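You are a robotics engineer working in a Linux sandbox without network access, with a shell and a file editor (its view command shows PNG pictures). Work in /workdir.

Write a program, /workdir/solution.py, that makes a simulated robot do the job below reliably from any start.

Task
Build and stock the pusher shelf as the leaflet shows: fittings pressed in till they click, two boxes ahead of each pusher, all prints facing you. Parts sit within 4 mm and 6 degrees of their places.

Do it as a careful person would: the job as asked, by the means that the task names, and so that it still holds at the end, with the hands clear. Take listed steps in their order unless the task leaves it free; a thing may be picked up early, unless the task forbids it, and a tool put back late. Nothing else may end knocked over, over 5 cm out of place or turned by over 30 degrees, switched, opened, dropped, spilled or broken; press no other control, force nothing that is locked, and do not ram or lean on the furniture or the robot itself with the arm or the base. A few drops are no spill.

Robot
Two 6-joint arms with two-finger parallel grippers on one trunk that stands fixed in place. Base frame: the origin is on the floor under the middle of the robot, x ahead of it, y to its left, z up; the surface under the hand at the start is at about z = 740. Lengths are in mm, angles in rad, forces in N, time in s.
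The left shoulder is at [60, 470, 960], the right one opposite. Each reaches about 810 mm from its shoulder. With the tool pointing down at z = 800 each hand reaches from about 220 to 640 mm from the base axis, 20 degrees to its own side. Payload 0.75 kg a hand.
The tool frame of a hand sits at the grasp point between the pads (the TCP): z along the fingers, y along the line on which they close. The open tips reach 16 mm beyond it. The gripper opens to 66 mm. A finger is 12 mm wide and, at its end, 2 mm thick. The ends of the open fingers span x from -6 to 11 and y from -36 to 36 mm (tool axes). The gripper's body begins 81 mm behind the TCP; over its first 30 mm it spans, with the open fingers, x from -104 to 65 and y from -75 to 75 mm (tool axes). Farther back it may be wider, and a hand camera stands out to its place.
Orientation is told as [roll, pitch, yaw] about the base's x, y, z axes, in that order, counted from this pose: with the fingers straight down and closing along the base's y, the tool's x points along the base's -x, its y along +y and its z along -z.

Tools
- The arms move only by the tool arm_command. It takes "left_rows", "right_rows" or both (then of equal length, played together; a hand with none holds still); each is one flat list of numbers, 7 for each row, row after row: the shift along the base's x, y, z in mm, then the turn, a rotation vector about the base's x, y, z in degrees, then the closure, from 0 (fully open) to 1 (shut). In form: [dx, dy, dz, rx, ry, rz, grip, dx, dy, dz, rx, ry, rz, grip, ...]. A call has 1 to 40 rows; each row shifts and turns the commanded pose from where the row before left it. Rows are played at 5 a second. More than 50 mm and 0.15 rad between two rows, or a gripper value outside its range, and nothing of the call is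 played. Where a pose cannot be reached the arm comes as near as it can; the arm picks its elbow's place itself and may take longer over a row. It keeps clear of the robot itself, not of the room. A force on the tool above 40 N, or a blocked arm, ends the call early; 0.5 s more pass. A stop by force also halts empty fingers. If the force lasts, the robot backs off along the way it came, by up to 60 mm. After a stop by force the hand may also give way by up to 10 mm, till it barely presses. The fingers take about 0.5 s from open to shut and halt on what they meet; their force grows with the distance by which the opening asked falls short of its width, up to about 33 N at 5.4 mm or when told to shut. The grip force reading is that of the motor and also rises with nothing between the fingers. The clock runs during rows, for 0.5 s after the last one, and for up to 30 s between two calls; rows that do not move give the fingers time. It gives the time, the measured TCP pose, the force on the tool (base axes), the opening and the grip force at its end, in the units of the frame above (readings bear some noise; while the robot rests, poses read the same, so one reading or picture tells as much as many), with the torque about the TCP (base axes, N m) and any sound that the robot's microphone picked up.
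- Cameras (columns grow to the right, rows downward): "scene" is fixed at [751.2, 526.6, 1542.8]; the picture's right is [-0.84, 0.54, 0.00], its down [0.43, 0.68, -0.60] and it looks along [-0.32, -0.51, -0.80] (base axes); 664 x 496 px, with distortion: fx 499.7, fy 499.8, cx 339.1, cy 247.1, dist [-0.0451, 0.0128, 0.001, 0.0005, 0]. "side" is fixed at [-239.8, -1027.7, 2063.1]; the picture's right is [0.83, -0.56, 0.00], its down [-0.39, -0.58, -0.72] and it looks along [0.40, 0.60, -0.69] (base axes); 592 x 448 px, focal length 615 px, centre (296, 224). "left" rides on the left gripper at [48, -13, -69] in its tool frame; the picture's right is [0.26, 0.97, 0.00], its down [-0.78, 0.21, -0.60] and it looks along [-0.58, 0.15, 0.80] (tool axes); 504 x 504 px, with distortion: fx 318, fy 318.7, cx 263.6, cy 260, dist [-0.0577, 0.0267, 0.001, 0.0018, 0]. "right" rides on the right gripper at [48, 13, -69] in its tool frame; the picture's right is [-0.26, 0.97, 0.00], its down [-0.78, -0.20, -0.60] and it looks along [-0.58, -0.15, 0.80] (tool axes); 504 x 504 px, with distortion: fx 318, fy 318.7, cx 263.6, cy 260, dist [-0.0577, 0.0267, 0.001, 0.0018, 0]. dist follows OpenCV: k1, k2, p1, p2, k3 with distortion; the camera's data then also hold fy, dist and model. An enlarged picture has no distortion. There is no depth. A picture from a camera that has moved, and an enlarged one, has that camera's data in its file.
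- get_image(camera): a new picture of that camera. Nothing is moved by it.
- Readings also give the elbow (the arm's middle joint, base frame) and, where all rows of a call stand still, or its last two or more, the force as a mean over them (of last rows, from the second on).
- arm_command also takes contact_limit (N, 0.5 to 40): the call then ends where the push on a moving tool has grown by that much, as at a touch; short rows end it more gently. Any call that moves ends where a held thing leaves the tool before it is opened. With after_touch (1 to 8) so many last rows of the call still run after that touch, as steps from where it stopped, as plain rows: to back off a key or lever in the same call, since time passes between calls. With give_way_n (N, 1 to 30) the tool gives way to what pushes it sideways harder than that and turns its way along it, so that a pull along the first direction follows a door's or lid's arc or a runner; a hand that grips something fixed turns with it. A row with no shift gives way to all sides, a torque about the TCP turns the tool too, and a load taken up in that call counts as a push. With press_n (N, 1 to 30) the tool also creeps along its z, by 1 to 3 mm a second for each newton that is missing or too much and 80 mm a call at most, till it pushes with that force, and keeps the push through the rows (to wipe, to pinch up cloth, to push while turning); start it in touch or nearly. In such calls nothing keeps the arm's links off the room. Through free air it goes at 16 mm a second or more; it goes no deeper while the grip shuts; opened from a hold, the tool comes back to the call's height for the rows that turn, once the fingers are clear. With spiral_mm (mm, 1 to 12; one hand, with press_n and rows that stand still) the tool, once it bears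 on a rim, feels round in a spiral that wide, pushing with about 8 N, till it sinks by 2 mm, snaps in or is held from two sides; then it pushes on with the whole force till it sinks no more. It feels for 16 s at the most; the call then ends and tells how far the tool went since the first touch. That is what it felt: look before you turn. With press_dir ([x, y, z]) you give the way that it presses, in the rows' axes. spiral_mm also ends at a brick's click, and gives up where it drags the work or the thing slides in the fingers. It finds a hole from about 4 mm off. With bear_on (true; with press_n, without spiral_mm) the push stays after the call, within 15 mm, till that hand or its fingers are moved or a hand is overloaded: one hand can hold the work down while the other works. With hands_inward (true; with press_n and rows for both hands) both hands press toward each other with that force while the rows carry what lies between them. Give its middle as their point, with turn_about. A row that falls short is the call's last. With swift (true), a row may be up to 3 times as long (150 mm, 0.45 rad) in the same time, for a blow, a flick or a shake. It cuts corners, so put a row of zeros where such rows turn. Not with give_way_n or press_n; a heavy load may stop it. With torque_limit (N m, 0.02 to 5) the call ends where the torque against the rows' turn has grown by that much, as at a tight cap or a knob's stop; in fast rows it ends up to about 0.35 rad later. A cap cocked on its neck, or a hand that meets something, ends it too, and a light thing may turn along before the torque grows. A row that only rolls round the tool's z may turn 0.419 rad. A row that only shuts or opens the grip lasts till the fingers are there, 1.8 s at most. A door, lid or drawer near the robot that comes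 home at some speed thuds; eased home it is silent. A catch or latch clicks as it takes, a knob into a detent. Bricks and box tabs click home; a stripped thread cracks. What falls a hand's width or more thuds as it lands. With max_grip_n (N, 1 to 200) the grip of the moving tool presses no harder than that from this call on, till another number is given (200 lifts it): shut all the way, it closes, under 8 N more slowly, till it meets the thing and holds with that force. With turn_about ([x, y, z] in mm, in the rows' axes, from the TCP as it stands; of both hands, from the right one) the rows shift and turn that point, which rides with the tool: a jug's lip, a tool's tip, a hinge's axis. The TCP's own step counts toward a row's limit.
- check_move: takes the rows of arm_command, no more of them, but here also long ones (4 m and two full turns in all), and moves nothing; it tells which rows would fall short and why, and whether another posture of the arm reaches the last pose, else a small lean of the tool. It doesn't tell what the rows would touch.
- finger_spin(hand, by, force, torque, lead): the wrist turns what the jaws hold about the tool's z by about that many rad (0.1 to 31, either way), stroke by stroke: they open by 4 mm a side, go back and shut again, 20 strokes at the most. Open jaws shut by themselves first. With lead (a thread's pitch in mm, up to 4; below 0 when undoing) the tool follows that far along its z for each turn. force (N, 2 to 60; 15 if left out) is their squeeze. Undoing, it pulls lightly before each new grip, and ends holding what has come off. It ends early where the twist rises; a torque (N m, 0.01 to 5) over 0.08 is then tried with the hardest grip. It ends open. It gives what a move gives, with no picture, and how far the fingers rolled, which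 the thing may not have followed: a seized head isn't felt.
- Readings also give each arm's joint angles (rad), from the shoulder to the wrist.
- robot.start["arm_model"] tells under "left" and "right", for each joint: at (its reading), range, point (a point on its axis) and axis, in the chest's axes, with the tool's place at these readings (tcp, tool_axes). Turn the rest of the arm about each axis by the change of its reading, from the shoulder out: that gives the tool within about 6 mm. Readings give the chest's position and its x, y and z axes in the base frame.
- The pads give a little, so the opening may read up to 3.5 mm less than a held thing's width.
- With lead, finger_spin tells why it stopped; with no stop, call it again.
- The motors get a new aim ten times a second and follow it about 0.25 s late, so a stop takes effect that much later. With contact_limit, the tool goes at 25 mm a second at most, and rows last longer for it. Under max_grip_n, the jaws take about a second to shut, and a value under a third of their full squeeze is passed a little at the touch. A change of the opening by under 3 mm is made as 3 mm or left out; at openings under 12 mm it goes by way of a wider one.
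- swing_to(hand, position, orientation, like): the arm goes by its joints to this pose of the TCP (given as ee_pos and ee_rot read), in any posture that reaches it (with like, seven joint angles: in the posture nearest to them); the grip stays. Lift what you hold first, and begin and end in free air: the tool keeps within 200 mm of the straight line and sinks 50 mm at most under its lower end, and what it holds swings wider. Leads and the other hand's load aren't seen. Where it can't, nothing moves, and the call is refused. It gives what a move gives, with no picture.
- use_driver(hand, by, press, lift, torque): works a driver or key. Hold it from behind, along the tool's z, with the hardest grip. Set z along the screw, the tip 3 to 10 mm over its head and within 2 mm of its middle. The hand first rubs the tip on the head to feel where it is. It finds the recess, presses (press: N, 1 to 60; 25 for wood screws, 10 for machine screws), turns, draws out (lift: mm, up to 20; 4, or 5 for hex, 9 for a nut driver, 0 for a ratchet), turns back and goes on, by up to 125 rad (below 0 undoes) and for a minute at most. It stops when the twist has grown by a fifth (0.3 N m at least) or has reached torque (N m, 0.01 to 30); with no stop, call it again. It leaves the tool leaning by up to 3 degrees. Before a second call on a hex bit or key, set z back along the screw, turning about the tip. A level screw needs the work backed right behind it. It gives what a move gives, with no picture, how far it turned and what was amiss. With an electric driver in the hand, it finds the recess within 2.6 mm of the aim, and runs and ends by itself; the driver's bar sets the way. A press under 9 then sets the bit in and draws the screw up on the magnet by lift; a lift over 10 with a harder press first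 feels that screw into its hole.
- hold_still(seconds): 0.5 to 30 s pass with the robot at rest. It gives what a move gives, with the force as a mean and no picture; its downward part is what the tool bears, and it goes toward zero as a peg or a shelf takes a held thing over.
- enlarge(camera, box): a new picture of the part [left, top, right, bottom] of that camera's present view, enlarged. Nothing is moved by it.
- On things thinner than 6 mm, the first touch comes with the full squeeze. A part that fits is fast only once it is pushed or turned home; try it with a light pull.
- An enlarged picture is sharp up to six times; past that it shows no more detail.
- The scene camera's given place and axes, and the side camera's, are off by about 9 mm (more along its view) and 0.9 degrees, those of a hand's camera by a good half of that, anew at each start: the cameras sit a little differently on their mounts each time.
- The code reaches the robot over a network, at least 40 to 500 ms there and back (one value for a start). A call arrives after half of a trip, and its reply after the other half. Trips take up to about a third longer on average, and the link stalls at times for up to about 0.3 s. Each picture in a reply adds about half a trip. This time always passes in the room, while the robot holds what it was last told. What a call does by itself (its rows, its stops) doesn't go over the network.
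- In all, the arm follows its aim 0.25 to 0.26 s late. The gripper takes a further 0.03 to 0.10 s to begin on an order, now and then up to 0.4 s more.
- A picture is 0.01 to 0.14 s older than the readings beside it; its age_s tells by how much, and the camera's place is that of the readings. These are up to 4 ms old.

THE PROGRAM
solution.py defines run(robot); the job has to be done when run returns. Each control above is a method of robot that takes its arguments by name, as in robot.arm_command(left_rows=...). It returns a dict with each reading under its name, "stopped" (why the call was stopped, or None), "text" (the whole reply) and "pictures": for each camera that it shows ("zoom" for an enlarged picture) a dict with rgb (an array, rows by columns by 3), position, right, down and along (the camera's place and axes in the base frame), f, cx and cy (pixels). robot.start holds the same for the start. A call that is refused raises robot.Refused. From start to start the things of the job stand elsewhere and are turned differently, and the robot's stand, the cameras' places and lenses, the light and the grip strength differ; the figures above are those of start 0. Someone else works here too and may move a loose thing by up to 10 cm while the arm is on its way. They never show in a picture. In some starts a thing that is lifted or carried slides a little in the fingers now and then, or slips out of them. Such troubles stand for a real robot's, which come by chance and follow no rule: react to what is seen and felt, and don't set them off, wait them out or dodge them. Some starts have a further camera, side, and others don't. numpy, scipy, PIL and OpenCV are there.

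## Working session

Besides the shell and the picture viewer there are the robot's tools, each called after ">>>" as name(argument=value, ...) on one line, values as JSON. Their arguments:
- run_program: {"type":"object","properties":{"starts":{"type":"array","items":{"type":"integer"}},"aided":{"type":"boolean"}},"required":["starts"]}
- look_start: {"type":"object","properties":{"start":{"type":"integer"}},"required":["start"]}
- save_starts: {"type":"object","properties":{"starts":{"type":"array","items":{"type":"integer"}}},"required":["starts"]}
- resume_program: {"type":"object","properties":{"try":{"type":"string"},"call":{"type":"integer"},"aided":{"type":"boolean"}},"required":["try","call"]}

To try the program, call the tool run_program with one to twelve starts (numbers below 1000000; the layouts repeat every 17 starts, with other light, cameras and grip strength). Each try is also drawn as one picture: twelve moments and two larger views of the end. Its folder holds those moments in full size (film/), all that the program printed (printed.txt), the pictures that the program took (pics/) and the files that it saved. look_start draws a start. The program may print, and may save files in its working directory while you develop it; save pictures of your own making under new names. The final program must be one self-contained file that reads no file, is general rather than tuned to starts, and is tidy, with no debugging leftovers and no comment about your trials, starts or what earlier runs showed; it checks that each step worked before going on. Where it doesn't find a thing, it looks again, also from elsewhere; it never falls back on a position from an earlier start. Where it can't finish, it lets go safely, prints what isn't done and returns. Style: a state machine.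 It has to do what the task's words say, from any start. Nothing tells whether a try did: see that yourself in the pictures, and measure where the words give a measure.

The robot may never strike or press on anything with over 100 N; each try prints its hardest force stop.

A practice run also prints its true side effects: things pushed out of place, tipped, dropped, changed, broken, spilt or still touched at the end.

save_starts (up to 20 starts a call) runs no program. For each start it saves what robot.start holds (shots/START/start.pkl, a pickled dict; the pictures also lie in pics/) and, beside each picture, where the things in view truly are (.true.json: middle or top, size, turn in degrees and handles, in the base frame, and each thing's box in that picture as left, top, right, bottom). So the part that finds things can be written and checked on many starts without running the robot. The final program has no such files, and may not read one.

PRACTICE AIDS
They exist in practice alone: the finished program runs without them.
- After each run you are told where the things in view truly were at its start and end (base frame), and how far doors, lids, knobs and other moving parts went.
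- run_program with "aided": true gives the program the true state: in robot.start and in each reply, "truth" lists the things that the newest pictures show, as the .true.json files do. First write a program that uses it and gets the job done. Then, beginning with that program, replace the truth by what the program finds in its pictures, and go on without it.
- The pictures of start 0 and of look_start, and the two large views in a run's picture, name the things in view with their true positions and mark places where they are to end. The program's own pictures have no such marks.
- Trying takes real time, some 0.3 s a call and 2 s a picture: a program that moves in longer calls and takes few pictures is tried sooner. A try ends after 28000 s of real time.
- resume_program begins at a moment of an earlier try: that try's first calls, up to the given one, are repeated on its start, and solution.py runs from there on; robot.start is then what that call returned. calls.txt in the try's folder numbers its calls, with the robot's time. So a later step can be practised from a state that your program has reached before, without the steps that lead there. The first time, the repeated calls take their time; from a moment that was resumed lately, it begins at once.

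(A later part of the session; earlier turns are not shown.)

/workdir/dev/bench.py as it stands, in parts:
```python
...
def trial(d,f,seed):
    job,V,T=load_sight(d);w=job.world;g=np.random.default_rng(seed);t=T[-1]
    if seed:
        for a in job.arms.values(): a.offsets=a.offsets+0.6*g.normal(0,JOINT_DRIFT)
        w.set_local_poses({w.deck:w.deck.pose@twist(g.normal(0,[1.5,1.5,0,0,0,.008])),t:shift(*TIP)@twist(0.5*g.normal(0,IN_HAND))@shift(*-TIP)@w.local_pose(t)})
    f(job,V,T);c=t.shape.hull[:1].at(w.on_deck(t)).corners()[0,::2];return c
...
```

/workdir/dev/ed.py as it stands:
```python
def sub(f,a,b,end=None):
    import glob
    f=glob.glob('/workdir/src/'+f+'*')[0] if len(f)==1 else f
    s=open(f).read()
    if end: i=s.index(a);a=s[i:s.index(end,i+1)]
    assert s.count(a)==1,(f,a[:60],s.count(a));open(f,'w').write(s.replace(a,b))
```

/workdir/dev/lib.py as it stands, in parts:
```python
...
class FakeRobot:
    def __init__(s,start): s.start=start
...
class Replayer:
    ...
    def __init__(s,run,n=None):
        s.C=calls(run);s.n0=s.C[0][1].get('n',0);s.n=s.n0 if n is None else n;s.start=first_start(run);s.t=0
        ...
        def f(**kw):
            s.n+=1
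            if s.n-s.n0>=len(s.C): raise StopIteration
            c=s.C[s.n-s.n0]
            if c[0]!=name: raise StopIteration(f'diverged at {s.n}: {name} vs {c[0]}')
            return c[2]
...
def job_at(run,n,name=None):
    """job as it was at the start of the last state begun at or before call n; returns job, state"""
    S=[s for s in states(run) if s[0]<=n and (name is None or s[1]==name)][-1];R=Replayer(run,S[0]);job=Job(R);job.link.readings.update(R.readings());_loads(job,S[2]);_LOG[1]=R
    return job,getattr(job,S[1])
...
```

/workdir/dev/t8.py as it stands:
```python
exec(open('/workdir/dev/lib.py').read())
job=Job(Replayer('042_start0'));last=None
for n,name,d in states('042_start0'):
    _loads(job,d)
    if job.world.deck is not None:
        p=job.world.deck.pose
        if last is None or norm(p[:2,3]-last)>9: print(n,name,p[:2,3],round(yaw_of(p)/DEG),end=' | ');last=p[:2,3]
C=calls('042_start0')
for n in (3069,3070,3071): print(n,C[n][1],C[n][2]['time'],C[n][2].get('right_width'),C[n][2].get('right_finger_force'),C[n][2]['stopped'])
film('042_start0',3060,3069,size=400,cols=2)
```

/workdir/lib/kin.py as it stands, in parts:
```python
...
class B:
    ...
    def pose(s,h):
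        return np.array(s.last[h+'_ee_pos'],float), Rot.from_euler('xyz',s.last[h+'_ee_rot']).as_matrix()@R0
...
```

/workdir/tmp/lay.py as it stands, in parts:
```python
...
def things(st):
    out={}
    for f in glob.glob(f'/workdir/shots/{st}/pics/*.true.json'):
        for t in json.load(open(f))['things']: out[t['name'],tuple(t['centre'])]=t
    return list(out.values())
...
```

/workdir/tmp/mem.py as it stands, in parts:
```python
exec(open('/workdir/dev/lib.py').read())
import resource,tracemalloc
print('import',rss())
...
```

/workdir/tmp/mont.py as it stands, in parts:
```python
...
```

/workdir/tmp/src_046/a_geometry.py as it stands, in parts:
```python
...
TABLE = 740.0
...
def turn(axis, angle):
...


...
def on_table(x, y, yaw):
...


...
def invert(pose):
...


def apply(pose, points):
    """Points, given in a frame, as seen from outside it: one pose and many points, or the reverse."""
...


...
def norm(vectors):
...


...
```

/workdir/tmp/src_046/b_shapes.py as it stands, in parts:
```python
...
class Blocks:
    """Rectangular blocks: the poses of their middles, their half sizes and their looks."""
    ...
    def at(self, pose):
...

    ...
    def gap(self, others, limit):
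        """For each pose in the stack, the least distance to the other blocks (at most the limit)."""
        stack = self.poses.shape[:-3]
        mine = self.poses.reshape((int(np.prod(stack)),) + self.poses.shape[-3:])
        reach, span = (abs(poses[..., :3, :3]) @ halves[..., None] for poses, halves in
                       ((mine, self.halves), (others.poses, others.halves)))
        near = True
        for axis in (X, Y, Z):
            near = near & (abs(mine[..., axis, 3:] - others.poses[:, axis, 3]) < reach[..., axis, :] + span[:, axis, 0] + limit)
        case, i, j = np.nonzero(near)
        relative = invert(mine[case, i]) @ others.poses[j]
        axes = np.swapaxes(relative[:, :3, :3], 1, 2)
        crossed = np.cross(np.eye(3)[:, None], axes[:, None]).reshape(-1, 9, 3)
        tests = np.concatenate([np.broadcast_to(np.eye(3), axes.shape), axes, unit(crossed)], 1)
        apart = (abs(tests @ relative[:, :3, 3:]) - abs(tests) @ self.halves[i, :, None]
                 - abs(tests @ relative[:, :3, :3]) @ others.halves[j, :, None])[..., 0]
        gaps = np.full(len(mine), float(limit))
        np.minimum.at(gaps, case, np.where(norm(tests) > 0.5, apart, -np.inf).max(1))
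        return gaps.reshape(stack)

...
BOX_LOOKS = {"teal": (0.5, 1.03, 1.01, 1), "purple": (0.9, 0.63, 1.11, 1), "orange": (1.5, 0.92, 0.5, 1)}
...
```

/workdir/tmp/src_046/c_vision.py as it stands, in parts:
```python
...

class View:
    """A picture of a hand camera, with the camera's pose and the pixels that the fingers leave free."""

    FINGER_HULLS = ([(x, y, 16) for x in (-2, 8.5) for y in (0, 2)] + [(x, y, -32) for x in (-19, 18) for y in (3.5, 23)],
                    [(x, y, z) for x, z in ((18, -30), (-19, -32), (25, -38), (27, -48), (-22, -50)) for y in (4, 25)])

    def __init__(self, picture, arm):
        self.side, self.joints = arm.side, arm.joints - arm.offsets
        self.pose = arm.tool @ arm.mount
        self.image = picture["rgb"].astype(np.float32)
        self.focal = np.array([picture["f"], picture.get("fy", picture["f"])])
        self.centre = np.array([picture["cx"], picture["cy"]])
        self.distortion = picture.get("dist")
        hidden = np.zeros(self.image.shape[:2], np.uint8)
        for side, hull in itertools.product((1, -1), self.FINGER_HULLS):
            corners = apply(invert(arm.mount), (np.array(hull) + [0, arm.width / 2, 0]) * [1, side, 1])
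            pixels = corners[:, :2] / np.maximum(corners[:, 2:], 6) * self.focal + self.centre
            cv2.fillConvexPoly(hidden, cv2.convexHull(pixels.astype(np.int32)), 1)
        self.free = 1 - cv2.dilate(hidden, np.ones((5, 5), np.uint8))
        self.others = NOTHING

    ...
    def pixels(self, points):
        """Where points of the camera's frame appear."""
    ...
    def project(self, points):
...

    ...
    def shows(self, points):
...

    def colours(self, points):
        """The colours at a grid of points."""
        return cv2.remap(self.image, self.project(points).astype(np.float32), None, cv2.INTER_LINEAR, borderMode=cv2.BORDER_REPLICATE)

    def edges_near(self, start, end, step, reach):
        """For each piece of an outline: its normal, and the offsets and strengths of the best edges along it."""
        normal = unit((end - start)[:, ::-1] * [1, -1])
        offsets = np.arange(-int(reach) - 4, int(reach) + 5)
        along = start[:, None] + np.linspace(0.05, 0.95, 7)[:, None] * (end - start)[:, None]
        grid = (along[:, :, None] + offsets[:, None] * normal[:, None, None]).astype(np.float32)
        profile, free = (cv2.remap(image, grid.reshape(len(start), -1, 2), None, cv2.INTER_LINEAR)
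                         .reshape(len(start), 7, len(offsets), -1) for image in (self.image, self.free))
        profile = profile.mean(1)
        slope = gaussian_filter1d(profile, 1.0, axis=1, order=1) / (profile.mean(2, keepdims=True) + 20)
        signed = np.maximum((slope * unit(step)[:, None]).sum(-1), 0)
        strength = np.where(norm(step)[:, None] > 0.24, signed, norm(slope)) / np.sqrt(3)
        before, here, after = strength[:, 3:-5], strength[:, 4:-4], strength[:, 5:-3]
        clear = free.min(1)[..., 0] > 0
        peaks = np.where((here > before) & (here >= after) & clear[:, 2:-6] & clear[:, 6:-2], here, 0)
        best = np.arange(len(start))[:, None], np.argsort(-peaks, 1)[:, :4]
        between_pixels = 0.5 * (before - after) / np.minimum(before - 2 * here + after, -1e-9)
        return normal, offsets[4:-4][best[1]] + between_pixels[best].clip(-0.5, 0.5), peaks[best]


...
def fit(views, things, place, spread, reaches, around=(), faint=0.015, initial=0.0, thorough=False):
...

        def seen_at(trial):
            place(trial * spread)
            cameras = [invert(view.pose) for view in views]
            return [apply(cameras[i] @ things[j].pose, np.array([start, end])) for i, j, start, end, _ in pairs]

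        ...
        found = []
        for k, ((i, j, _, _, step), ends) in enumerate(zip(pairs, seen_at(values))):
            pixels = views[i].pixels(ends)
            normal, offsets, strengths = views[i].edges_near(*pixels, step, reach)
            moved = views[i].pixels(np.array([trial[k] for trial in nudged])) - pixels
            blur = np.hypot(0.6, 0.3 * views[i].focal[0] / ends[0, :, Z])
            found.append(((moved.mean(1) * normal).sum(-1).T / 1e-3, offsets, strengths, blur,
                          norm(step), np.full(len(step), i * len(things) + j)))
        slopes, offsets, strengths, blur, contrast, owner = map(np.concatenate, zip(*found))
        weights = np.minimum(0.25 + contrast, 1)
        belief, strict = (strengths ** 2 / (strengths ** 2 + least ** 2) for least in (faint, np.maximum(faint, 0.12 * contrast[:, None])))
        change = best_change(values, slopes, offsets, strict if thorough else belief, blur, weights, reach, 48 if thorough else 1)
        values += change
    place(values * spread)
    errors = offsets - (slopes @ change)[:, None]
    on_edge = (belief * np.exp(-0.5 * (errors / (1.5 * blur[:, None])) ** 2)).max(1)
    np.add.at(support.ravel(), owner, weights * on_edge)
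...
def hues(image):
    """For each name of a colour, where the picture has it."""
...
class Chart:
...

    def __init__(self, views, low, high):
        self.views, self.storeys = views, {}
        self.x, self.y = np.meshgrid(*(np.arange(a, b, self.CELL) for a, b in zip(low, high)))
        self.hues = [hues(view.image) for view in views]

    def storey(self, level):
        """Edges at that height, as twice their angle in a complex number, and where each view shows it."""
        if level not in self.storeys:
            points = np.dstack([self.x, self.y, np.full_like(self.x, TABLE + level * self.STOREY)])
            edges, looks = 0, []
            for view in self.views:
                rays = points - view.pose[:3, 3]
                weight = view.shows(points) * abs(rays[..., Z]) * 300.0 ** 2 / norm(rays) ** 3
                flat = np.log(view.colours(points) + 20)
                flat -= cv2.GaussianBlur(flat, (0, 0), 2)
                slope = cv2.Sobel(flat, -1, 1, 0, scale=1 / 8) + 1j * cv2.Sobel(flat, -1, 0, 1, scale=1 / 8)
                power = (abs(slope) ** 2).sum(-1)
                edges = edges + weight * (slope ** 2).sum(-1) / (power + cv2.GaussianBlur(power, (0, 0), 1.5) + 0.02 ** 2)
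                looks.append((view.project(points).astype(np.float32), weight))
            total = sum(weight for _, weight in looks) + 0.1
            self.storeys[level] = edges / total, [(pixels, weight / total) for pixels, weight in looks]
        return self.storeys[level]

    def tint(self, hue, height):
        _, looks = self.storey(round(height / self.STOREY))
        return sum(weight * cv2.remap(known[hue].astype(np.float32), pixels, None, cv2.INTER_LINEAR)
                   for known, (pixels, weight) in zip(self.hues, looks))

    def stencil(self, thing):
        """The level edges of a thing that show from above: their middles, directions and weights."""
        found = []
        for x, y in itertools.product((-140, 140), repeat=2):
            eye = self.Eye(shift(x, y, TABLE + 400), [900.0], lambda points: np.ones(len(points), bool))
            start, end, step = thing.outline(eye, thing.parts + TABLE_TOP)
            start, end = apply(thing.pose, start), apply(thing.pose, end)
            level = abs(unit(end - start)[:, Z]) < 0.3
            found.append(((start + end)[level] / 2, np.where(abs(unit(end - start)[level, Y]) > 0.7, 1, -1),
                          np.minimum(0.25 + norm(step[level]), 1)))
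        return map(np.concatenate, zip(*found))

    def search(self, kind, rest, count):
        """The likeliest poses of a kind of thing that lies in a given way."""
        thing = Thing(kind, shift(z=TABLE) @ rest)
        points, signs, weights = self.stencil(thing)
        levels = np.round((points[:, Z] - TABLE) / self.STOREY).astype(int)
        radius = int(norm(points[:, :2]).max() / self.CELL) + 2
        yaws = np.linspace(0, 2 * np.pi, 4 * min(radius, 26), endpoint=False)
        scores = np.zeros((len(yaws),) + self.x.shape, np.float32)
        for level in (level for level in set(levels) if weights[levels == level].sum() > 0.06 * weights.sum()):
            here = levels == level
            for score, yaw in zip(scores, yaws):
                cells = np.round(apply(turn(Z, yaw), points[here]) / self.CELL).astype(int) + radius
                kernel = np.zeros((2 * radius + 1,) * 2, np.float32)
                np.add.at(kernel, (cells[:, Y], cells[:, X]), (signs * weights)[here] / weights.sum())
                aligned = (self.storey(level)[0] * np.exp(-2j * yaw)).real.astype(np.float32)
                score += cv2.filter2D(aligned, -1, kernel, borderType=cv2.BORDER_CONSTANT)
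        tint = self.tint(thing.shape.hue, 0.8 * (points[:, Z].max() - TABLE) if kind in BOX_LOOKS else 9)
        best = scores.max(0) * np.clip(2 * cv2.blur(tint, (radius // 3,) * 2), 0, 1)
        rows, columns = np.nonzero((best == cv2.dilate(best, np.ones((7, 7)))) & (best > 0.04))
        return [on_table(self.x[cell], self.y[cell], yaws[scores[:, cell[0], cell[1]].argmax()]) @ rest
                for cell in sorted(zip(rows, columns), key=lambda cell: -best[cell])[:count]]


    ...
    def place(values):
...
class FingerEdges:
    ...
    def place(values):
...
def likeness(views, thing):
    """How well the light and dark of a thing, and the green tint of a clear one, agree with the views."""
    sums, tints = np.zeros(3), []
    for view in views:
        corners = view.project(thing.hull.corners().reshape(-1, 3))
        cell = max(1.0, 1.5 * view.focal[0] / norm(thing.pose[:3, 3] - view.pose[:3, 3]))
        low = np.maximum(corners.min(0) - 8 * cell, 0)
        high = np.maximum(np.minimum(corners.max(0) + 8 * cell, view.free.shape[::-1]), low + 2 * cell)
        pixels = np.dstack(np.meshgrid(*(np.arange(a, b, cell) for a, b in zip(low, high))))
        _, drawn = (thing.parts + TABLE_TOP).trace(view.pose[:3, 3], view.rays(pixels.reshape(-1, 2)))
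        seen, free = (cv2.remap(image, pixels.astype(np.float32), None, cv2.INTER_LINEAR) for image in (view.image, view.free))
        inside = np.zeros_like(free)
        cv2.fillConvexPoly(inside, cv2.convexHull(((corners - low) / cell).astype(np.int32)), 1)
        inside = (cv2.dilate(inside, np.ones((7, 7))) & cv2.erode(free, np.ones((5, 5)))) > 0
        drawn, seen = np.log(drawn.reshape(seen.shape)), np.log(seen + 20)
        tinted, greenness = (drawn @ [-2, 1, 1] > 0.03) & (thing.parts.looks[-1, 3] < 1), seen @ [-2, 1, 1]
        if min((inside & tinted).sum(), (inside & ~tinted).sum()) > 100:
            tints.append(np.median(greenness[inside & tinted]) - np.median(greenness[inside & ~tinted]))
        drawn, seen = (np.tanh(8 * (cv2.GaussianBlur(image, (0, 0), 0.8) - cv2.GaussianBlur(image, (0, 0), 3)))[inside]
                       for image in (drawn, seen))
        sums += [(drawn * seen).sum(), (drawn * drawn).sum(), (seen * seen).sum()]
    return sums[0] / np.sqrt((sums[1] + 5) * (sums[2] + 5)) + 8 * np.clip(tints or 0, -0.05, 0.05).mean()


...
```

```bash
cd /workdir; cat dev/log.py; cat build.py; cat tmp/t8.py; cat tmp/mem.py; ls -la --time-style=full-iso runs/046_start32 | head -20; tail -5 runs/046_start32/log.txt; cat dev/ed.py
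```

```text
import pickle as _pickle, time as _time, traceback as _tb, io as _io, base64 as _b64, sys as _sys
np.set_printoptions(suppress=True, precision=1, linewidth=200)
class _P(_pickle.Pickler):
    def persistent_id(s, o):
        if isinstance(o, type) and globals().get(o.__name__) is o and o.__name__ not in ('Counter',): return 'c:' + o.__name__
        if isinstance(o, Link): return 'link'
        if isinstance(o, Shape): return 's:' + [k for k, v in SHAPES.items() if v is o][0]
def _dumps(job):
    f = _io.BytesIO(); _P(f).dump(dict(job.__dict__, clicks=job.link.clicks)); return f.getvalue()
def _loads(job, data):
    class U(_pickle.Unpickler):
        def persistent_load(s, i): return job.link if i == 'link' else globals()[i[2:]] if i[0] == 'c' else SHAPES[i[2:]]
    job.__dict__.update(U(_io.BytesIO(data)).load()); job.link.clicks = job.__dict__.pop('clicks')
class _Logger:
    def __init__(s, robot, n=0):
        s.r = robot; s.start = robot.start; s.Refused = robot.Refused; s.n = n; s.f = open('calls.pkl', 'wb'); s.t = 0
        s.put(('start', {'n': n}, robot.start))
    def put(s, item):
        name, kw, r = item; r = dict(r)
        if 'pictures' in r:
            r['pictures'] = {k: dict(p, rgb=cv2.imencode('.png', p['rgb'])[1]) for k, p in r['pictures'].items() if name in ('start', 'get_image', 'enlarge')}
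        _pickle.dump((name, kw, r), s.f); s.f.flush()
    def __getattr__(s, name):
        def f(**kw):
            r = getattr(s.r, name)(**kw); s.n += 1; s.put((name, kw, r)); s.t = r.get('time', s.t)
            if r.get('heard'): _say('      heard', r['heard'])
            return r
        return f
_LOG = [None, None]
def _say(*a, **k):
    if _LOG[0]: print(*a, **k, file=_LOG[0], flush=True)
def _wrap(cls, name, before=None, after=None):
    inner = getattr(cls, name)
    def f(s, *a, **kw):
        t = _time.process_time(); b = before and before(s, *a, **kw)
        try: r = inner(s, *a, **kw)
        except Trouble as e:
            if cls is Job: _say('  TROUBLE in', name, e)
            raise
        if after: after(s, r, b, _time.process_time() - t, *a, **kw)
        return r
    f.__name__ = name; setattr(cls, name, f)
def _n(): return getattr(_LOG[1], 'n', 0)
def _state(name):
    def before(job):
        p = job.plan; d = ''
        if name == 'reach': d = '%s %s score %.0f at %s legs %s' % (p.thing.kind, p.step and p.step.name, p.score, p.thing.middle, [(l.side, l.grip.width, round(float(np.arccos(-l.grip.pose[2, 2].clip(-1, 1)) / DEG))) for l in p.legs])
        _say('[%d t=%.0f] %s %s' % (_n(), getattr(_LOG[1], 't', 0), name, d))
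        if isinstance(_LOG[1], _Logger):
            with open('states.pkl', 'ab') as f: _pickle.dump((_n(), name, _dumps(job)), f)
    def after(job, r, b, t):
        if name == 'survey':
            for th in job.world.things: _say('    ', th.kind, th.middle, round(yaw_of(th.pose) / DEG), 'UNREAD' * (th in job.unread))
            _say('     offsets', [a.offsets / DEG for a in job.arms.values()], 'cpu %.0f' % t)
    _wrap(Job, name, before, after)
for _s in 'calibrate survey choose reach pick drag slide_deck hand_over set_down insert fit_in stock press_home check give_up step_done search recover read_box inspect report park'.split():
    if hasattr(Job, _s): _state(_s)
def _m0(e, views, fr, reaches, steady=None):
    return {t: t.pose for t in fr}
def _m1(e, r, b, t, views, fr, reaches, steady=None):
    first = next(iter(fr)); held = [a for a in e.arms.values() if a.load]
    d = difference(b[first], first.pose)
    if reaches is FAR: return _say('      try %d' % (100 * r[first]), d[:3], end='')
    _say('    %d measure %s d=%s' % (_n(), ' '.join('%s%d' % (k.kind[:2], 100 * v) for k, v in r.items()), d * [1, 1, 1, 57, 57, 57]), 'drift', *[((e.arms[v.side].offsets - e.arms[v.side].usual_offsets) * 1e3).round().astype(int) for v in views],
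         *['hand %s' % (difference(np.eye(4), shift(*-TIP) @ a.load.pose @ a.load.grip.pose @ shift(*TIP)) * [1, 1, 1, 57, 57, 57]) for a in held], '%.1fs' % t)
_wrap(Eyes, 'measure', _m0, _m1)
_wrap(Job, 'sight', None, lambda j, r, b, t, th, *a, **k: _say('      sight', difference(j.plan.legs[-1].target, r) * [1, 1, 1, 57, 57, 57]))
_wrap(Arm, 'home_in', lambda s, *a, **k: _n(), lambda s, r, b, t, *a, **k: _say('    %d home_in %d moves left %s' % (_n(), _n() - b, r)))
_wrap(Arm, 'push', None, lambda s, r, b, t, *a, **k: _say('    %d push F %s tip %s' % (_n(), s.reading('contact_force'), apply(s.tool, TIP))))
_wrap(Arm, 'ease', None, lambda s, r, b, t, *a, **k: _say('    %d ease F %s tip %s' % (_n(), s.reading('contact_force'), apply(s.tool, TIP))))
_wrap(Arm, 'take_weight', None, lambda s, r, b, t, *a, **k: _say('    %d take_weight %s' % (_n(), r * 1e3)))
_wrap(Arm, 'take', None, lambda s, r, b, t, *a, **k: _say('    %d take width %.1f tip %s' % (_n(), s.width, apply(s.tool, TIP))))
_RESUME = None
_STOP = None
def run(robot):
    _LOG[0] = open('log.txt', 'w'); _LOG[1] = _Logger(robot, _RESUME[0] if _RESUME else 0)
    job = Job(_LOG[1]); state = None
    if _STOP: _STOP(job)
    if _RESUME:
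        job.link.readings.update(_RESUME[4]); _LOG[1].start = _RESUME[3]; job.link.readings.update(robot.start)
        _loads(job, _RESUME[2]); state = getattr(job, _RESUME[1])
    try: job.run(state)
    except Exception: _say(_tb.format_exc()); print(_tb.format_exc()[-600:])
    _say('END', _n(), _LOG[1].t)
#!/usr/bin/env python3
"""build.py final | dev [extra.py] | resume RUN CALL [extra.py]"""
import sys,glob,pickle,base64,zlib
src=''.join(open(f).read() for f in sorted(glob.glob('/workdir/src/*.py')));a=sys.argv[1:]
if a[0]!='final':
    src+=open('/workdir/dev/log.py').read()
    if a[0]=='resume':
        exec(open('/workdir/dev/lib.py').read());run=rundir(a[1]);n=int(a[2]);C=calls(run);n0=C[0][1].get('n',0)
        S=[s for s in states(run) if s[0]==n];S=S[0] if len(a)<4 or a[3].endswith('.py') else [s for s in S if s[1]==a[3]][0]
        rd={}
        for c in C[:n-n0+1]: rd.update({k:v for k,v in c[2].items() if k!='pictures'})
        start=first_start(run);start={'pictures':{k:dict(p,rgb=np.zeros(p['rgb'].shape,np.uint8)) for k,p in start['pictures'].items()}}
        src+='\nimport zlib as _z\n_RESUME=_pickle.loads(_z.decompress(_b64.b64decode(%r)))\n'%base64.b64encode(zlib.compress(pickle.dumps((*S,start,rd))))
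        print('resume',run,S[:2])
    if a[-1].endswith('.py'): src+='\n'+open(a[-1]).read()
open('/workdir/solution.py','w').write(src)
def _STOP(job):
    job.TROUBLES=8
exec(open('/workdir/dev/lib.py').read())
import resource,tracemalloc
print('import',rss())
job,st=job_at(sys.argv[1],14,'survey');print('loaded',rss())
for nm in ('recalibrate','find','find_leaflet','find_stand_parts'):
    def w(inner,nm=nm):
        def f(*a,**k):
            t=time.time();print('  >',nm,rss());r=inner(*a,**k);print(nm,rss(),'%.0fs'%(time.time()-t));return r
        return f
    setattr(job.eyes,nm,w(getattr(job.eyes,nm)))
st();print('end',rss())
t=time.time();job.choose();print('choose',rss(),time.time()-t)
total 95252
drwxr-xr-x  4 agent agent     4096 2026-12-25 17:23:12.852194138 +0000 .
drwxr-xr-x 92 agent agent     4096 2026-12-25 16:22:54.976061908 +0000 ..
-rw-r--r--  1 agent agent 94371056 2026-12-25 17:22:19.772192198 +0000 calls.pkl
-rw-r--r--  1 agent agent    25079 1970-01-01 00:00:00.000000000 +0000 calls.txt
drwxr-xr-x  2 agent agent     4096 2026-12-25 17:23:12.768194135 +0000 film
-rw-r--r--  1 agent agent  1261596 1970-01-01 00:00:00.000000000 +0000 film.png
-rw-r--r--  1 agent agent    55376 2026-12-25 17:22:19.772192198 +0000 log.txt
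drwxr-xr-x  2 agent agent    20480 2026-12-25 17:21:27.300190280 +0000 pics
-rw-r--r--  1 agent agent      476 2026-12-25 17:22:19.772192198 +0000 printed.txt
-rw-r--r--  1 agent agent   127915 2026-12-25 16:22:52.970702581 +0000 solution.py
-rw-r--r--  1 agent agent  1633291 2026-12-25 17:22:19.772192198 +0000 states.pkl
[1050 t=2301] step_done 
[1050 t=2301] choose 
[1050 t=2301] park 
[1052 t=2311] report 
END 1052 2310.6
def sub(f,a,b,end=None):
    import glob
    f=glob.glob('/workdir/src/'+f+'*')[0] if len(f)==1 else f
    s=open(f).read()
    if end: i=s.index(a);a=s[i:s.index(end,i+1)]
    assert s.count(a)==1,(f,a[:60],s.count(a));open(f,'w').write(s.replace(a,b))
```

```bash
cd /workdir; cat dev/lib.py; cat dev/brief.py; df -h /workdir | tail -1; du -sh runs
```

```text
import sys,pickle,glob,json,os,time
sys.path.insert(0,'/workdir/tmp')
from mont import mont
for _f in sorted(glob.glob('/workdir/src/*.py')): exec(compile(open(_f).read(),_f,'exec'))
np.set_printoptions(suppress=True,precision=2,linewidth=170)
def rundir(run): return run if os.path.isdir(run) else sorted(glob.glob(f'/workdir/runs/*{run}')+glob.glob(f'/workdir/runs/{run}_*'))[-1]
def states(run):
    f=open(rundir(run)+'/states.pkl','rb');out=[]
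    while True:
        try: out.append(pickle.load(f))
        except Exception: return out
def start_no(run): return int(rundir(run).split('start')[-1].split('_')[0])
def first_start(run):
    for d in sorted(glob.glob(f'/workdir/runs/*_start{start_no(run)}'))[::-1]:
        if os.path.exists(d+'/calls.pkl'):
            n,kw,r=pickle.load(open(d+'/calls.pkl','rb'))
            if not kw.get('n'):
                for p in r['pictures'].values(): p['rgb']=cv2.imdecode(p['rgb'],1)
                return r
class Pic(dict):
    def __getitem__(s,k):
        v=dict.__getitem__(s,k)
        return cv2.imdecode(v,1) if k=='rgb' and v.ndim<3 else v
def calls(run):
    run=rundir(run)
    f=open(run+'/calls.pkl','rb');out=[]
    while True:
        try: n,kw,r=pickle.load(f)
        except Exception: return out
        if 'pictures' in r: r['pictures']={k:Pic(p) for k,p in r['pictures'].items()}
        out.append((n,kw,r))
def bgr(rgb,g=0.75): return (255*(rgb[:,:,::-1]/255.)**g).astype(np.uint8)
def truths(st):
    out={}
    for f in glob.glob(f'/workdir/shots/{st}/pics/*.true.json'):
        for t in json.load(open(f))['things']: out[t['name'],tuple(t['centre'])]=t
    return list(out.values())
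class FakeRobot:
    def __init__(s,start): s.start=start
def replay(run):
    """yields (index, name, kw, reply, link, arms) with the link's readings kept up to date"""
    C=calls(run);link=Link(FakeRobot(C[0][2]));arms={s:Arm(link,s) for s in SIGN}
    for i,(n,kw,r) in enumerate(C):
        link.readings.update(r);yield i,n,kw,r,link,arms
KIND={'deck':'deck','track':'track','divider':'divider','fence':'fence','strip':'strip','eye':'teal','neck':'purple','hand':'orange'}
def true_thing(t):
    kind=[v for k,v in KIND.items() if k in t['name']][0];c=t['centre'];R=turn(Z,t['yaw']*DEG)
    if kind=='divider' and t['tilt']>45: P=shift(*c)@R@turn(Y,98.4*DEG)@shift(z=-22)
    elif kind=='track': P=shift(c[0],c[1],t['foot_top_z'][0])@R
    else: P=shift(*c)@R@shift(z=-t['size'][2]/2)
    return Thing(kind,P)
def overlay(v,things,k=1,around=(),mask=False):
    im=cv2.resize(bgr(v.image),None,fx=k,fy=k,interpolation=cv2.INTER_CUBIC)
    if mask:
        m=cv2.resize(v.free,None,fx=k,fy=k,interpolation=cv2.INTER_NEAREST);cs,_=cv2.findContours(m,cv2.RETR_LIST,cv2.CHAIN_APPROX_SIMPLE);cv2.drawContours(im,cs,-1,(255,0,255),1)
    scene=join([t.parts for t in (*things,*around)])+TABLE_TOP+v.others
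    for t in things:
        a,b,st=t.outline(v,scene)
        for a,b,s in zip(v.project(apply(t.pose,a)),v.project(apply(t.pose,b)),norm(st)):
            a,b=(a+.5)*k-.5,(b+.5)*k-.5
            cv2.line(im,tuple(((a*.8+b*.2)*16).astype(int)),tuple(((b*.8+a*.2)*16).astype(int)),(0,255,0) if s>.4 else (0,0,255),1,cv2.LINE_AA,4)
    return im
def load_survey():
    O=pickle.load(open('/workdir/tmp/survey.pkl','rb'));R={}
    for st,(V,D) in O.items():
        L=[]
        for d in V:
            v=View.__new__(View);v.__dict__.update(d);v.image=v.image.astype(np.float32);L.append(v)
        R[st]=(L,D)
    return R
def centre(t): return t.hull.corners().mean((0,1))
def err(t,T):
    c=[u for u in T if u.kind==t.kind]
    if not c: return None
    u=min(c,key=lambda u:norm(centre(u)-centre(t)));d=difference(u.pose,t.pose);a=norm(d[3:])
    if t.kind in BOX_LOOKS or t.kind in('divider','fence'): a=min(a,norm(difference(u.pose@turn(Z,np.pi),t.pose)[3:]))
    return centre(t)-centre(u),a/DEG
def crop(v,t,around=(),k=3,size=300,plain=False):
    im=overlay(v,[] if plain else [t],k,around);p=v.project(t.hull.corners().reshape(-1,3));c=(p.min(0)+p.max(0))/2*k;r=(p.max(0)-p.min(0)).max()/2*k+16
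    return cv2.resize(cv2.getRectSubPix(im,(int(2*r),int(2*r)),tuple(map(float,c))),(size,size),interpolation=cv2.INTER_AREA)
def align(K,T):
    """moves the true things into the frame of the found ones"""
    A=[];B=[]
    for k in K:
        c=[u for u in T if u.kind==k.kind]
        if c:
            u=min(c,key=lambda u:norm(centre(u)-centre(k)))
            if norm(centre(u)-centre(k))<25: A.append(centre(u)[:2]);B.append(centre(k)[:2])
    A,B=np.array(A),np.array(B);a,b=A-A.mean(0),B-B.mean(0);th=np.arctan2((a[:,0]*b[:,1]-a[:,1]*b[:,0]).sum(),(a*b).sum())
    G=shift(*B.mean(0))@turn(Z,th)@shift(*-A.mean(0))
    for t in T: t.pose=G@t.pose
    return G
COL={'teal':(160,160,0),'purple':(200,0,130),'orange':(0,130,255),'deck':(0,0,0),'track':(100,100,100),'divider':(255,120,0),'fence':(0,160,0),'strip':(0,0,255),'stand':(0,160,220),'flag':(0,200,200),'leaflet':(180,180,180)}
def top(things,k=0.36,extra=()):
    im=np.full((int(700*k),int(1100*k),3),255,np.uint8);px=lambda P:np.c_[(550-P[:,1])*k,(880-P[:,0])*k].astype(np.int32)
    for h in SHOULDER: cv2.circle(im,tuple(map(int,px(SHOULDER[h][None])[0])),int(600*k),(220,220,220),1)
    for B,c in [(t.hull,COL[t.kind]) for t in things]+[(b,(0,0,255)) for b in extra]:
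        for C in B.corners(): cv2.polylines(im,[cv2.convexHull(px(C))],True,c,1,cv2.LINE_AA)
    for t in things:
        if t.kind=='deck': cv2.polylines(im,[px(apply(t.pose,[(-114,-85,0),(114,-85,0)]))],True,(0,0,0),2,cv2.LINE_AA)
    cv2.rectangle(im,(0,0),(im.shape[1]-1,im.shape[0]-1),(0,0,0))
    return im
exec(open('/workdir/dev/log.py').read().replace('def run(robot)','def dev_run(robot)'))
class Replayer:
    """plays the logged replies back, from a call number on"""
    Refused=ZeroDivisionError
    def __init__(s,run,n=None):
        s.C=calls(run);s.n0=s.C[0][1].get('n',0);s.n=s.n0 if n is None else n;s.start=first_start(run);s.t=0
    def readings(s):
        rd={}
        for c in s.C[:s.n-s.n0+1]: rd.update(c[2])
        return rd
    def __getattr__(s,name):
        def f(**kw):
            s.n+=1
            if s.n-s.n0>=len(s.C): raise StopIteration
            c=s.C[s.n-s.n0]
            if c[0]!=name: raise StopIteration(f'diverged at {s.n}: {name} vs {c[0]}')
            return c[2]
        return f
def job_at(run,n,name=None):
    """job as it was at the start of the last state begun at or before call n; returns job, state"""
    S=[s for s in states(run) if s[0]<=n and (name is None or s[1]==name)][-1];R=Replayer(run,S[0]);job=Job(R);job.link.readings.update(R.readings());_loads(job,S[2]);_LOG[1]=R
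    return job,getattr(job,S[1])
def load_sv(st):
    V,K=pickle.load(open(f'/workdir/tmp/sv{st}.pkl','rb'));L=[]
    for d in V:
        v=View.__new__(View);v.__dict__.update(d);v.image=v.image.astype(np.float32);v.others=NOTHING;L.append(v)
    return L,[Thing(*k) for k in K]

def upto(run,n,name=None,nth=1):
    """replays the state that holds call n up to the nth measure made at or after call n; returns job, views, freedoms, reaches"""
    job,st=job_at(run,n-1,name);inner=job.eyes.measure;box=[]
    def measure(views,fr,reaches,*a):
        if job.link.robot.n>=n:
            box.append((views,fr,reaches))
            if len(box)==nth: raise StopIteration
        return inner(views,fr,reaches,*a)
    job.eyes.measure=measure
    try: st()
    except StopIteration as e:
        if not box: print('stopped early',e,job.link.robot.n)
    del job.eyes.measure
    return (job,*box[-1])
def show(job,views,things=None,k=1,out='tmp/a.png'):
    things=things or [t for t in job.world.things if t.kind!='leaflet']
    cv2.imwrite('/workdir/'+out,np.hstack([overlay(v,things,k,[t for t in job.world.things if t not in things]) for v in views]))
def film(run,a,b,size=250,cols=5,out='tmp/a.png',step=1):
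    C=calls(run);n0=C[0][1].get('n',0);ims=[]
    for i in range(a,min(b+1,n0+len(C))):
        for k,p in C[i-n0][2].get('pictures',{}).items():
            im=cv2.resize(bgr(p['rgb']),(size,size),interpolation=cv2.INTER_AREA);cv2.putText(im,str(i),(3,14),0,.5,(0,0,255),1);ims.append(im)
    ims=ims[::step];ims+=[ims[0]*0]*(-len(ims)%cols);cv2.imwrite('/workdir/'+out,np.vstack([np.hstack(ims[i:i+cols]) for i in range(0,len(ims),cols)]))
def sights(run,n,name):
    """replays a state; gives (call, views, snapshot of things) after each confirm"""
    job,st=job_at(run,n,name);inner=job.eyes.confirm;out=[]
    def confirm(views,*things,**k):
        try: inner(views,*things,**k)
        finally: out.append((job.link.robot.n,[copy.copy(v) for v in views],[copy.copy(t) for t in job.world.things],[job.world.things.index(t) for t in things]))
    job.eyes.confirm=confirm
    try: st()
    except (Trouble,StopIteration) as e: print('ended',e)
    return out
def panel(S,out='tmp/a.png',size=504,plain=False):
    rows=[]
    for n,views,things,idx in S:
        t=things[idx[-1]];row=[]
        for v in views:
            for shown in ([[]] if plain else [])+[[t]]:
                im=cv2.resize(overlay(v,shown,1,[u for u in things if u is not t]),(size,size),interpolation=cv2.INTER_AREA);cv2.putText(im,str(n),(3,14),0,.5,(0,0,255),1);row.append(im)
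        rows.append(np.hstack(row))
    cv2.imwrite('/workdir/'+out,np.vstack(rows))
class _NoRobot:
    start={};Refused=ZeroDivisionError
def load_sight(d):
    R=_NoRobot();R.start=d['rd'];job=Job(R);_loads(job,d['job']);V=[]
    for x in d['views']:
        v=View.__new__(View);v.__dict__.update(x);v.image=cv2.imdecode(x['image'],1).astype(np.float32);o=job.arms[OTHER[v.side]];v.others=arm_blocks(o.side,o.joints,o.width);V.append(v)
    return job,V,[job.world.things[i] for i in d['things']]
def all_sights(*runs): return [d for f in sorted(glob.glob('/workdir/tmp/sights_*.pkl')) if not runs or any(r in f for r in runs) for d in pickle.load(open(f,'rb'))]
import sys,re
# brief.py RUN [from call] [to call] [level]
import glob
d=sorted(glob.glob(f'/workdir/runs/*{sys.argv[1]}'))[-1];a=int(sys.argv[2]) if len(sys.argv)>2 else 0;b=int(sys.argv[3]) if len(sys.argv)>3 else 1e9;lv=int(sys.argv[4]) if len(sys.argv)>4 else 0
n=0;out=''
sq=lambda s:re.sub(r'\[ ','[',re.sub(r' +',' ',s.strip())).replace('-0. ','0 ').replace('. ',' ').replace('.]',']').replace(' ]',']')
for l in open(d+'/log.txt'):
    m=re.match(r'\[(\d+) t=|.*? (\d+) (measure|home_in|push|ease|take)',l)
    if m: n=int(m.group(1) or m.group(2))
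    if not a<=n<=b: continue
    if l[0]=='[':
        w=l.split()
        if w[2] in('choose','step_done'): continue
        out+=('\n'+sq(re.sub(r'at \[.*?\] legs ','',l)).replace("'",'') if w[2]=='reach' else '\n'*(lv>0)+' %s:%s'%(w[0][1:],w[2]))
    elif 'TROUBLE in sight' in l: pass
    elif 'TROUBLE' in l: out+=' !!'+sq(l)[11:70]
    elif 'heard' in l: out+=' '+l.split()[-1].upper()
    elif l.startswith(('END','Trace','  File')) or 'Error' in l: out+='\n'+l.strip()
    elif lv>=1:
        if 'sight' in l: out+=' S'+sq(l)[6:]
        elif ' home_in' in l: out+=' h'+l.split()[2]+(sq(l[l.index('['):]) if lv>1 else '')
        elif ' push' in l: out+=' P%.0f@%.1f'%(float(l.split(']')[0].split()[-1]),float(l.replace(']','').split()[-1])-740)
        elif ' take' in l: out+=' '+sq(l)
        elif lv>=2 and 'measure' in l: out+='\n   '+sq(l)[:200]
print(out)
/dev/vda        252G  6.7G   75G   9% /
4.1G	runs
```

```bash
cd /workdir; cat > tmp/ed1.py <<'EOF'
exec(open('dev/ed.py').read())
sub('c','self.image = picture["rgb"].astype(np.float32)','self.image = np.ascontiguousarray(picture["rgb"], np.uint8)')
sub('c','''        """The colours at a grid of points."""
        return cv2.remap(self.image, self.project(points).astype(np.float32), None, cv2.INTER_LINEAR, borderMode=cv2.BORDER_REPLICATE)
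''','''        """The colours at a grid of points."""
        return sample(self.image, self.project(points))
''')
sub('c','''class View:
''','''def sample(image, pixels):
    """An image's values at a grid of pixels."""
    return cv2.remap(image, pixels.astype(np.float32), None, cv2.INTER_LINEAR, borderMode=cv2.BORDER_REPLICATE).astype(np.float32)


class View:
''')
sub('c','''        self.free = 1 - cv2.dilate(hidden, np.ones((5, 5), np.uint8))
''','''        self.free = np.pad(1 - cv2.dilate(hidden, np.ones((5, 5), np.uint8))[1:-1, 1:-1], 1)
''')
sub('c','''        grid = (along[:, :, None] + offsets[:, None] * normal[:, None, None]).astype(np.float32)
        profile, free = (cv2.remap(image, grid.reshape(len(start), -1, 2), None, cv2.INTER_LINEAR)
                         .reshape(len(start), 7, len(offsets), -1) for image in (self.image, self.free))
''','''        grid = (along[:, :, None] + offsets[:, None] * normal[:, None, None]).reshape(len(start), -1, 2)
        profile, free = (sample(image, grid).reshape(len(start), 7, len(offsets), -1) for image in (self.image, self.free))
''')
sub('c','''    def __init__(self, views, low, high):''','''    def __init__(self, views, low, high):
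        self.views, self.layers = views, {}
        self.x, self.y = np.meshgrid(*(np.arange(a, b, self.CELL) for a, b in zip(low, high)))

    @staticmethod
    def edges(colours):
        """The edges in a picture, each as twice its angle in a complex number."""
        flat = np.log(colours + 20)
        flat -= cv2.GaussianBlur(flat, (0, 0), 2)
        slope = cv2.Sobel(flat, -1, 1, 0, scale=1 / 8) + 1j * cv2.Sobel(flat, -1, 0, 1, scale=1 / 8)
        power = (abs(slope) ** 2).sum(-1)
        return (slope ** 2).sum(-1) / (power + cv2.GaussianBlur(power, (0, 0), 1.5) + 0.02 ** 2)

    def layer(self, level, hue=None):
        """The mean over the views, at the height of a storey, of the edges or of where a hue is."""
        if (level, hue) not in self.layers:
            points = np.dstack([self.x, self.y, np.full_like(self.x, TABLE + level * self.STOREY)])
            sums, total = 0, 0.1
            for view in self.views:
                rays = points - view.pose[:3, 3]
                weight = view.shows(points) * abs(rays[..., Z]) * 300.0 ** 2 / norm(rays) ** 3
                values = sample(hues(view.image)[hue].astype(np.float32), view.project(points)) if hue else self.edges(view.colours(points))
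                sums, total = sums + weight * values, total + weight
            self.layers[level, hue] = (sums / total).astype(np.float32 if hue else np.complex64)
        return self.layers[level, hue]

''',end='    def stencil(')
sub('c','''        scores = np.zeros((len(yaws),) + self.x.shape, np.float32)
''','''        best, best_yaw = np.zeros((2,) + self.x.shape, np.float32)
        for yaw in yaws:
            score = 0
            for level in (level for level in set(levels) if weights[levels == level].sum() > 0.06 * weights.sum()):
                here = levels == level
                cells = np.round(apply(turn(Z, yaw), points[here]) / self.CELL).astype(int) + radius
                kernel = np.zeros((2 * radius + 1,) * 2, np.float32)
                np.add.at(kernel, (cells[:, Y], cells[:, X]), (signs * weights)[here] / weights.sum())
                aligned = (self.layer(level) * np.complex64(np.exp(-2j * yaw))).real
                score = score + cv2.filter2D(np.ascontiguousarray(aligned), -1, kernel, borderType=cv2.BORDER_CONSTANT)
            best_yaw[score > best] = yaw
            best = np.maximum(best, score)
        height = 0.8 * (points[:, Z].max() - TABLE) if kind in BOX_LOOKS else 9
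        best *= np.clip(2 * cv2.blur(self.layer(round(height / self.STOREY), thing.shape.hue), (radius // 3,) * 2), 0, 1)
        rows, columns = np.nonzero((best == cv2.dilate(best, np.ones((7, 7)))) & (best > 0.04))
        return [on_table(self.x[cell], self.y[cell], best_yaw[cell]) @ rest
''',end='                for cell in sorted(zip(rows')
sub('c','''        seen, free = (cv2.remap(image, pixels.astype(np.float32), None, cv2.INTER_LINEAR) for image in (view.image, view.free))
''','''        seen, free = sample(view.image, pixels), sample(view.free, pixels)
''')
EOF
python3 tmp/ed1.py; sed -i 's/\.astype(np.float32);o=job/;o=job/' dev/lib.py; grep -n "view.free\[:\]\|\.free" src/*.py; export OMP_NUM_THREADS=1 OPENBLAS_NUM_THREADS=1; python3 tmp/mem.py 046_start32
```

```text
src/c_vision.py:28:        self.free = np.pad(1 - cv2.dilate(hidden, np.ones((5, 5), np.uint8))[1:-1, 1:-1], 1)
src/c_vision.py:34:        view.free = self.free.copy()
src/c_vision.py:37:                cv2.fillConvexPoly(view.free, cv2.convexHull(self.project(corners).astype(np.int32)), 0)
src/c_vision.py:62:        inside = np.clip(pixels, 3, np.array(self.free.shape[::-1]) - 4)
src/c_vision.py:64:        return ahead & (inside == pixels).all(-1) & (self.free[inside[..., 1], inside[..., 0]] > 0)
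src/c_vision.py:76:        profile, free = (sample(image, grid).reshape(len(start), 7, len(offsets), -1) for image in (self.image, self.free))
src/c_vision.py:300:            view.pose, view.free[:] = arm.mount, 1
src/c_vision.py:388:        high = np.maximum(np.minimum(corners.max(0) + 8 * cell, view.free.shape[::-1]), low + 2 * cell)
src/c_vision.py:391:        seen, free = sample(view.image, pixels), sample(view.free, pixels)
src/f_eyes.py:91:        return {thing: FIXED if thing.base and thing not in things else self.freedom(thing) for thing in (*things, *near)}
src/f_eyes.py:97:        freedoms = {thing: 1.5 * self.freedom(thing), **{rider: FIXED for rider in world.things if rider.base is thing}}
import (95, 96)
loaded (197, 197)
  > recalibrate (239, 239)
recalibrate (367, 339) 2s
  > find (367, 339)Traceback (most recent call last):
  File "/workdir/tmp/mem.py", line 12, in <module>
    st();print('end',rss())
    ~~^^
  File "<string>", line 38, in f
  File "/workdir/src/g_job.py", line 127, in survey
    eyes.find(views, {"stand": 1, **self.missing(*BOX_LOOKS)}, TABLE_REGION)
    ~~~~~~~~~^^^^^^^^^^^^^^^^^^^^^^^^^^^^^^^^^^^^^^^^^^^^^^^^^^^^^^^^^^^^^^^
  File "/workdir/tmp/mem.py", line 9, in f
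    t=time.time();print('  >',nm,rss());r=inner(*a,**k);print(nm,rss(),'%.0fs'%(time.time()-t));return r
                                          ~~~~~^^^^^^^^
  File "/workdir/src/f_eyes.py", line 135, in find
    candidates(chart, kind, SHAPES[kind].rests[:None if toppled or kind == "divider" else 1], 2 * count + 2)]
    ~~~~~~~~~~^^^^^^^^^^^^^^^^^^^^^^^^^^^^^^^^^^^^^^^^^^^^^^^^^^^^^^^^^^^^^^^^^^^^^^^^^^^^^^^^^^^^^^^^^^^^^^
  File "/workdir/src/c_vision.py", line 422, in candidates
    return [(merit_of(chart.views, thing), thing) for thing in things]
             ~~~~~~~~^^^^^^^^^^^^^^^^^^^^
  File "/workdir/src/c_vision.py", line 408, in merit_of
    return share(settle(views, thing, reaches=reaches)) * (0.5 + likeness(views, thing))
                                                                 ~~~~~~~~^^^^^^^^^^^^^^
  File "/workdir/src/c_vision.py", line 394, in likeness
    inside = (cv2.dilate(inside, np.ones((7, 7))) & cv2.erode(free, np.ones((5, 5)))) > 0
              ~~~~~~~~~~~~~~~~~~~~~~~~~~~~~~~~~~~~^~~~~~~~~~~~~~~~~~~~~~~~~~~~~~~~~~
TypeError: ufunc 'bitwise_and' not supported for the input types, and the inputs could not be safely coerced to any supported types according to the casting rule ''safe''
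```

```bash
cd /workdir; cat > tmp/ed2.py <<'EOF'
exec(open('dev/ed.py').read())
sub('c','''        inside = (cv2.dilate(inside, np.ones((7, 7))) & cv2.erode(free, np.ones((5, 5)))) > 0
''','''        inside = cv2.dilate(inside, np.ones((7, 7))) * cv2.erode(free, np.ones((5, 5))) > 0
''')
sub('c','''        def seen_at(trial):
''','''        middles = [(start + end) / 2 for _, _, start, end, _ in pairs]

        def seen_at(trial):
            place(trial * spread)
            cameras = [invert(view.pose) for view in views]
            return [apply(cameras[i] @ things[j].pose, points) for (i, j, *_), points in zip(pairs, middles)]

        nudged = [seen_at(values + 1e-3 * nudge) for nudge in np.eye(len(values))]
        found = []
        for k, ((i, j, start, end, step), points) in enumerate(zip(pairs, seen_at(values))):
            normal, offsets, strengths = views[i].edges_near(*views[i].project(apply(things[j].pose, [start, end])), step, reach)
            moved = views[i].pixels(np.array([trial[k] for trial in nudged])) - views[i].pixels(points)
            blur = np.hypot(0.6, 0.3 * views[i].focal[0] / points[:, Z])
            found.append(((moved * normal).sum(-1).T / 1e-3, offsets, strengths, blur, norm(step), np.full(len(step), i * len(things) + j)))
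''',end='        slopes, offsets, strengths, blur, contrast, owner')
EOF
python3 tmp/ed2.py; export OMP_NUM_THREADS=1 OPENBLAS_NUM_THREADS=1; python3 tmp/mem.py 046_start32; grep -A22 "survey" runs/046_start32/log.txt | head -24
```

```text
import (96, 96)
loaded (198, 198)
  > recalibrate (240, 236)
recalibrate (315, 288) 1s
  > find (315, 288)
find (315, 291) 7s
  > recalibrate (315, 291)
recalibrate (356, 320) 2s
  > find_stand_parts (356, 320)
find_stand_parts (356, 328) 1s
  > find (356, 328)
find (356, 338) 13s
  > find_leaflet (356, 338)
find_leaflet (356, 338) 1s
end (356, 337)
choose (732, 345) 0.6204977035522461
[14 t=22] survey 
     deck [547.6  50.9 748. ] -96 
     teal [349.7 387.2 781. ] 126 UNREAD
     teal [ 378.4 -259.9  781. ] 63 
     purple [ 446.2 -124.4  781. ] -149 
     orange [348.8 291.5 781. ] 56 
     stand [371.1  56.8 747.5] -92 
     orange [ 408.  -187.1  781. ] -156 
     purple [411.7 314.6 781. ] 98 
     fence [391.9  86.2 771.5] -92 
     strip [351.9  87.3 764. ] -92 
     flag [367.9 -55.2 778.5] -92 
     divider [578.4 208.  753.5] -86 
     divider [584.1 241.9 753.5] 90 
     divider [526.7 385.8 745.7] -77 
     divider [550.6 289.4 745.7] -68 
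     track [ 595.5 -197.3  755.8] -97 
     track [ 559.  -131.2  755.8] -94 
     track [ 484.1 -310.7  755.8] 152 
     leaflet [778.9  50.9 868.8] -90 
     offsets [array([-0.5, -0.1, -0.3,  1.1,  0.3,  1.4]), array([-0.6, -0.4, -0.1,  0.9,  0.6, -2.3])] cpu 152
[64 t=130] choose 
[64 t=130] reach purple None score 35 at [ 446.2 -124.4  781. ] legs [('right', 28, 0)]
```

```bash
cd /workdir; cat > tmp/ed3.py <<'EOF'
exec(open('dev/ed.py').read())
sub('a','''        reach, span = (abs(poses''','''        if len(mine) * len(self.halves) > 2000:
            halves = (Blocks(poses, self.halves, self.looks).gap(others, limit) for poses in np.array_split(mine, 2))
            return np.concatenate(list(halves)).reshape(stack)
        reach, span = (abs(poses''')
EOF
python3 tmp/ed3.py; export OMP_NUM_THREADS=1 OPENBLAS_NUM_THREADS=1; time python3 tmp/mem.py 046_start32 | tail -2; python3 -c "import threadpoolctl" ; unset OMP_NUM_THREADS OPENBLAS_NUM_THREADS;  time python3 tmp/mem.py 046_start32 | tail -2; nproc; grep -h " cpu " runs/04[56]*/log.txt | sed 's/.*cpu//' | tr '\n' ' '; grep -h "measure" runs/046_start32/log.txt | awk '{s+=$NF} END {print s, NR}'; grep -o " try " runs/046_start32/log.txt | wc -l
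```

```text
end (357, 335)
choose (729, 342) 0.608971357345581
end (357, 336)
choose (729, 343) 0.7212927341461182
2
 91  91  94  90  38  39  91  42  154  152  155  172  152 86.4 155
322Traceback (most recent call last):
  File "/workdir/tmp/ed3.py", line 2, in <module>
    sub('a','''        reach, span = (abs(poses''','''        if len(mine) * len(self.halves) > 2000:
    ~~~^^^^^^^^^^^^^^^^^^^^^^^^^^^^^^^^^^^^^^^^^^^^^^^^^^^^^^^^^^^^^^^^^^^^^^^^^^^^^^^^^^^^^^^^^^^^^^
                halves = (Blocks(poses, self.halves, self.looks).gap(others, limit) for poses in np.array_split(mine, 2))
                ^^^^^^^^^^^^^^^^^^^^^^^^^^^^^^^^^^^^^^^^^^^^^^^^^^^^^^^^^^^^^^^^^^^^^^^^^^^^^^^^^^^^^^^^^^^^^^^^^^^^^^^^^
                return np.concatenate(list(halves)).reshape(stack)
                ^^^^^^^^^^^^^^^^^^^^^^^^^^^^^^^^^^^^^^^^^^^^^^^^^^
            reach, span = (abs(poses''')
            ^^^^^^^^^^^^^^^^^^^^^^^^^^^^
  File "<string>", line 6, in sub
AssertionError: ('/workdir/src/a_geometry.py', '        reach, span = (abs(poses', 0)

real	0m38.044s
user	0m37.678s
sys	0m0.482s
Traceback (most recent call last):
  File "<string>", line 1, in <module>
    import threadpoolctl
ModuleNotFoundError: No module named 'threadpoolctl'

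real	0m39.699s
user	0m41.529s
sys	0m0.504s
```

```bash
cd /workdir; cat > tmp/mem2.py <<'EOF'
exec(open('/workdir/dev/lib.py').read())
import tracemalloc
job,st=job_at(sys.argv[1],int(sys.argv[2]),'choose')
tracemalloc.start();best=[0]
def tr(f,e,a):
    c,p=tracemalloc.get_traced_memory()
    if p>best[0]+20e6: best[0]=p;print(p>>20,f.f_code.co_name,f.f_lineno,e,f.f_back.f_code.co_name)
    return tr
sys.settrace(tr);st();sys.settrace(None)
EOF
export OMP_NUM_THREADS=1 OPENBLAS_NUM_THREADS=1; python3 tmp/mem2.py 046_start32 64
```

```text
19 gap 46 line <genexpr>
38 spots 217 line plan_by_table
57 spots 217 line plan_by_table
77 spots 217 line plan_by_table
96 spots 217 line plan_by_table
115 spots 217 line plan_by_table
134 spots 217 line plan_by_table
153 spots 217 line plan_by_table
173 spots 217 line plan_by_table
192 spots 217 line plan_by_table
211 spots 217 line plan_by_table
230 spots 217 line plan_by_table
249 spots 217 line plan_by_table
269 spots 217 line plan_by_table
288 spots 217 line plan_by_table
307 spots 217 line plan_by_table
326 spots 217 line plan_by_table
345 spots 217 line plan_by_table
365 spots 217 line plan_by_table
384 spots 217 line plan_by_table
403 spots 217 line plan_by_table
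422 spots 217 line plan_by_table
441 spots 217 line plan_by_table
461 spots 217 line plan_by_table
```

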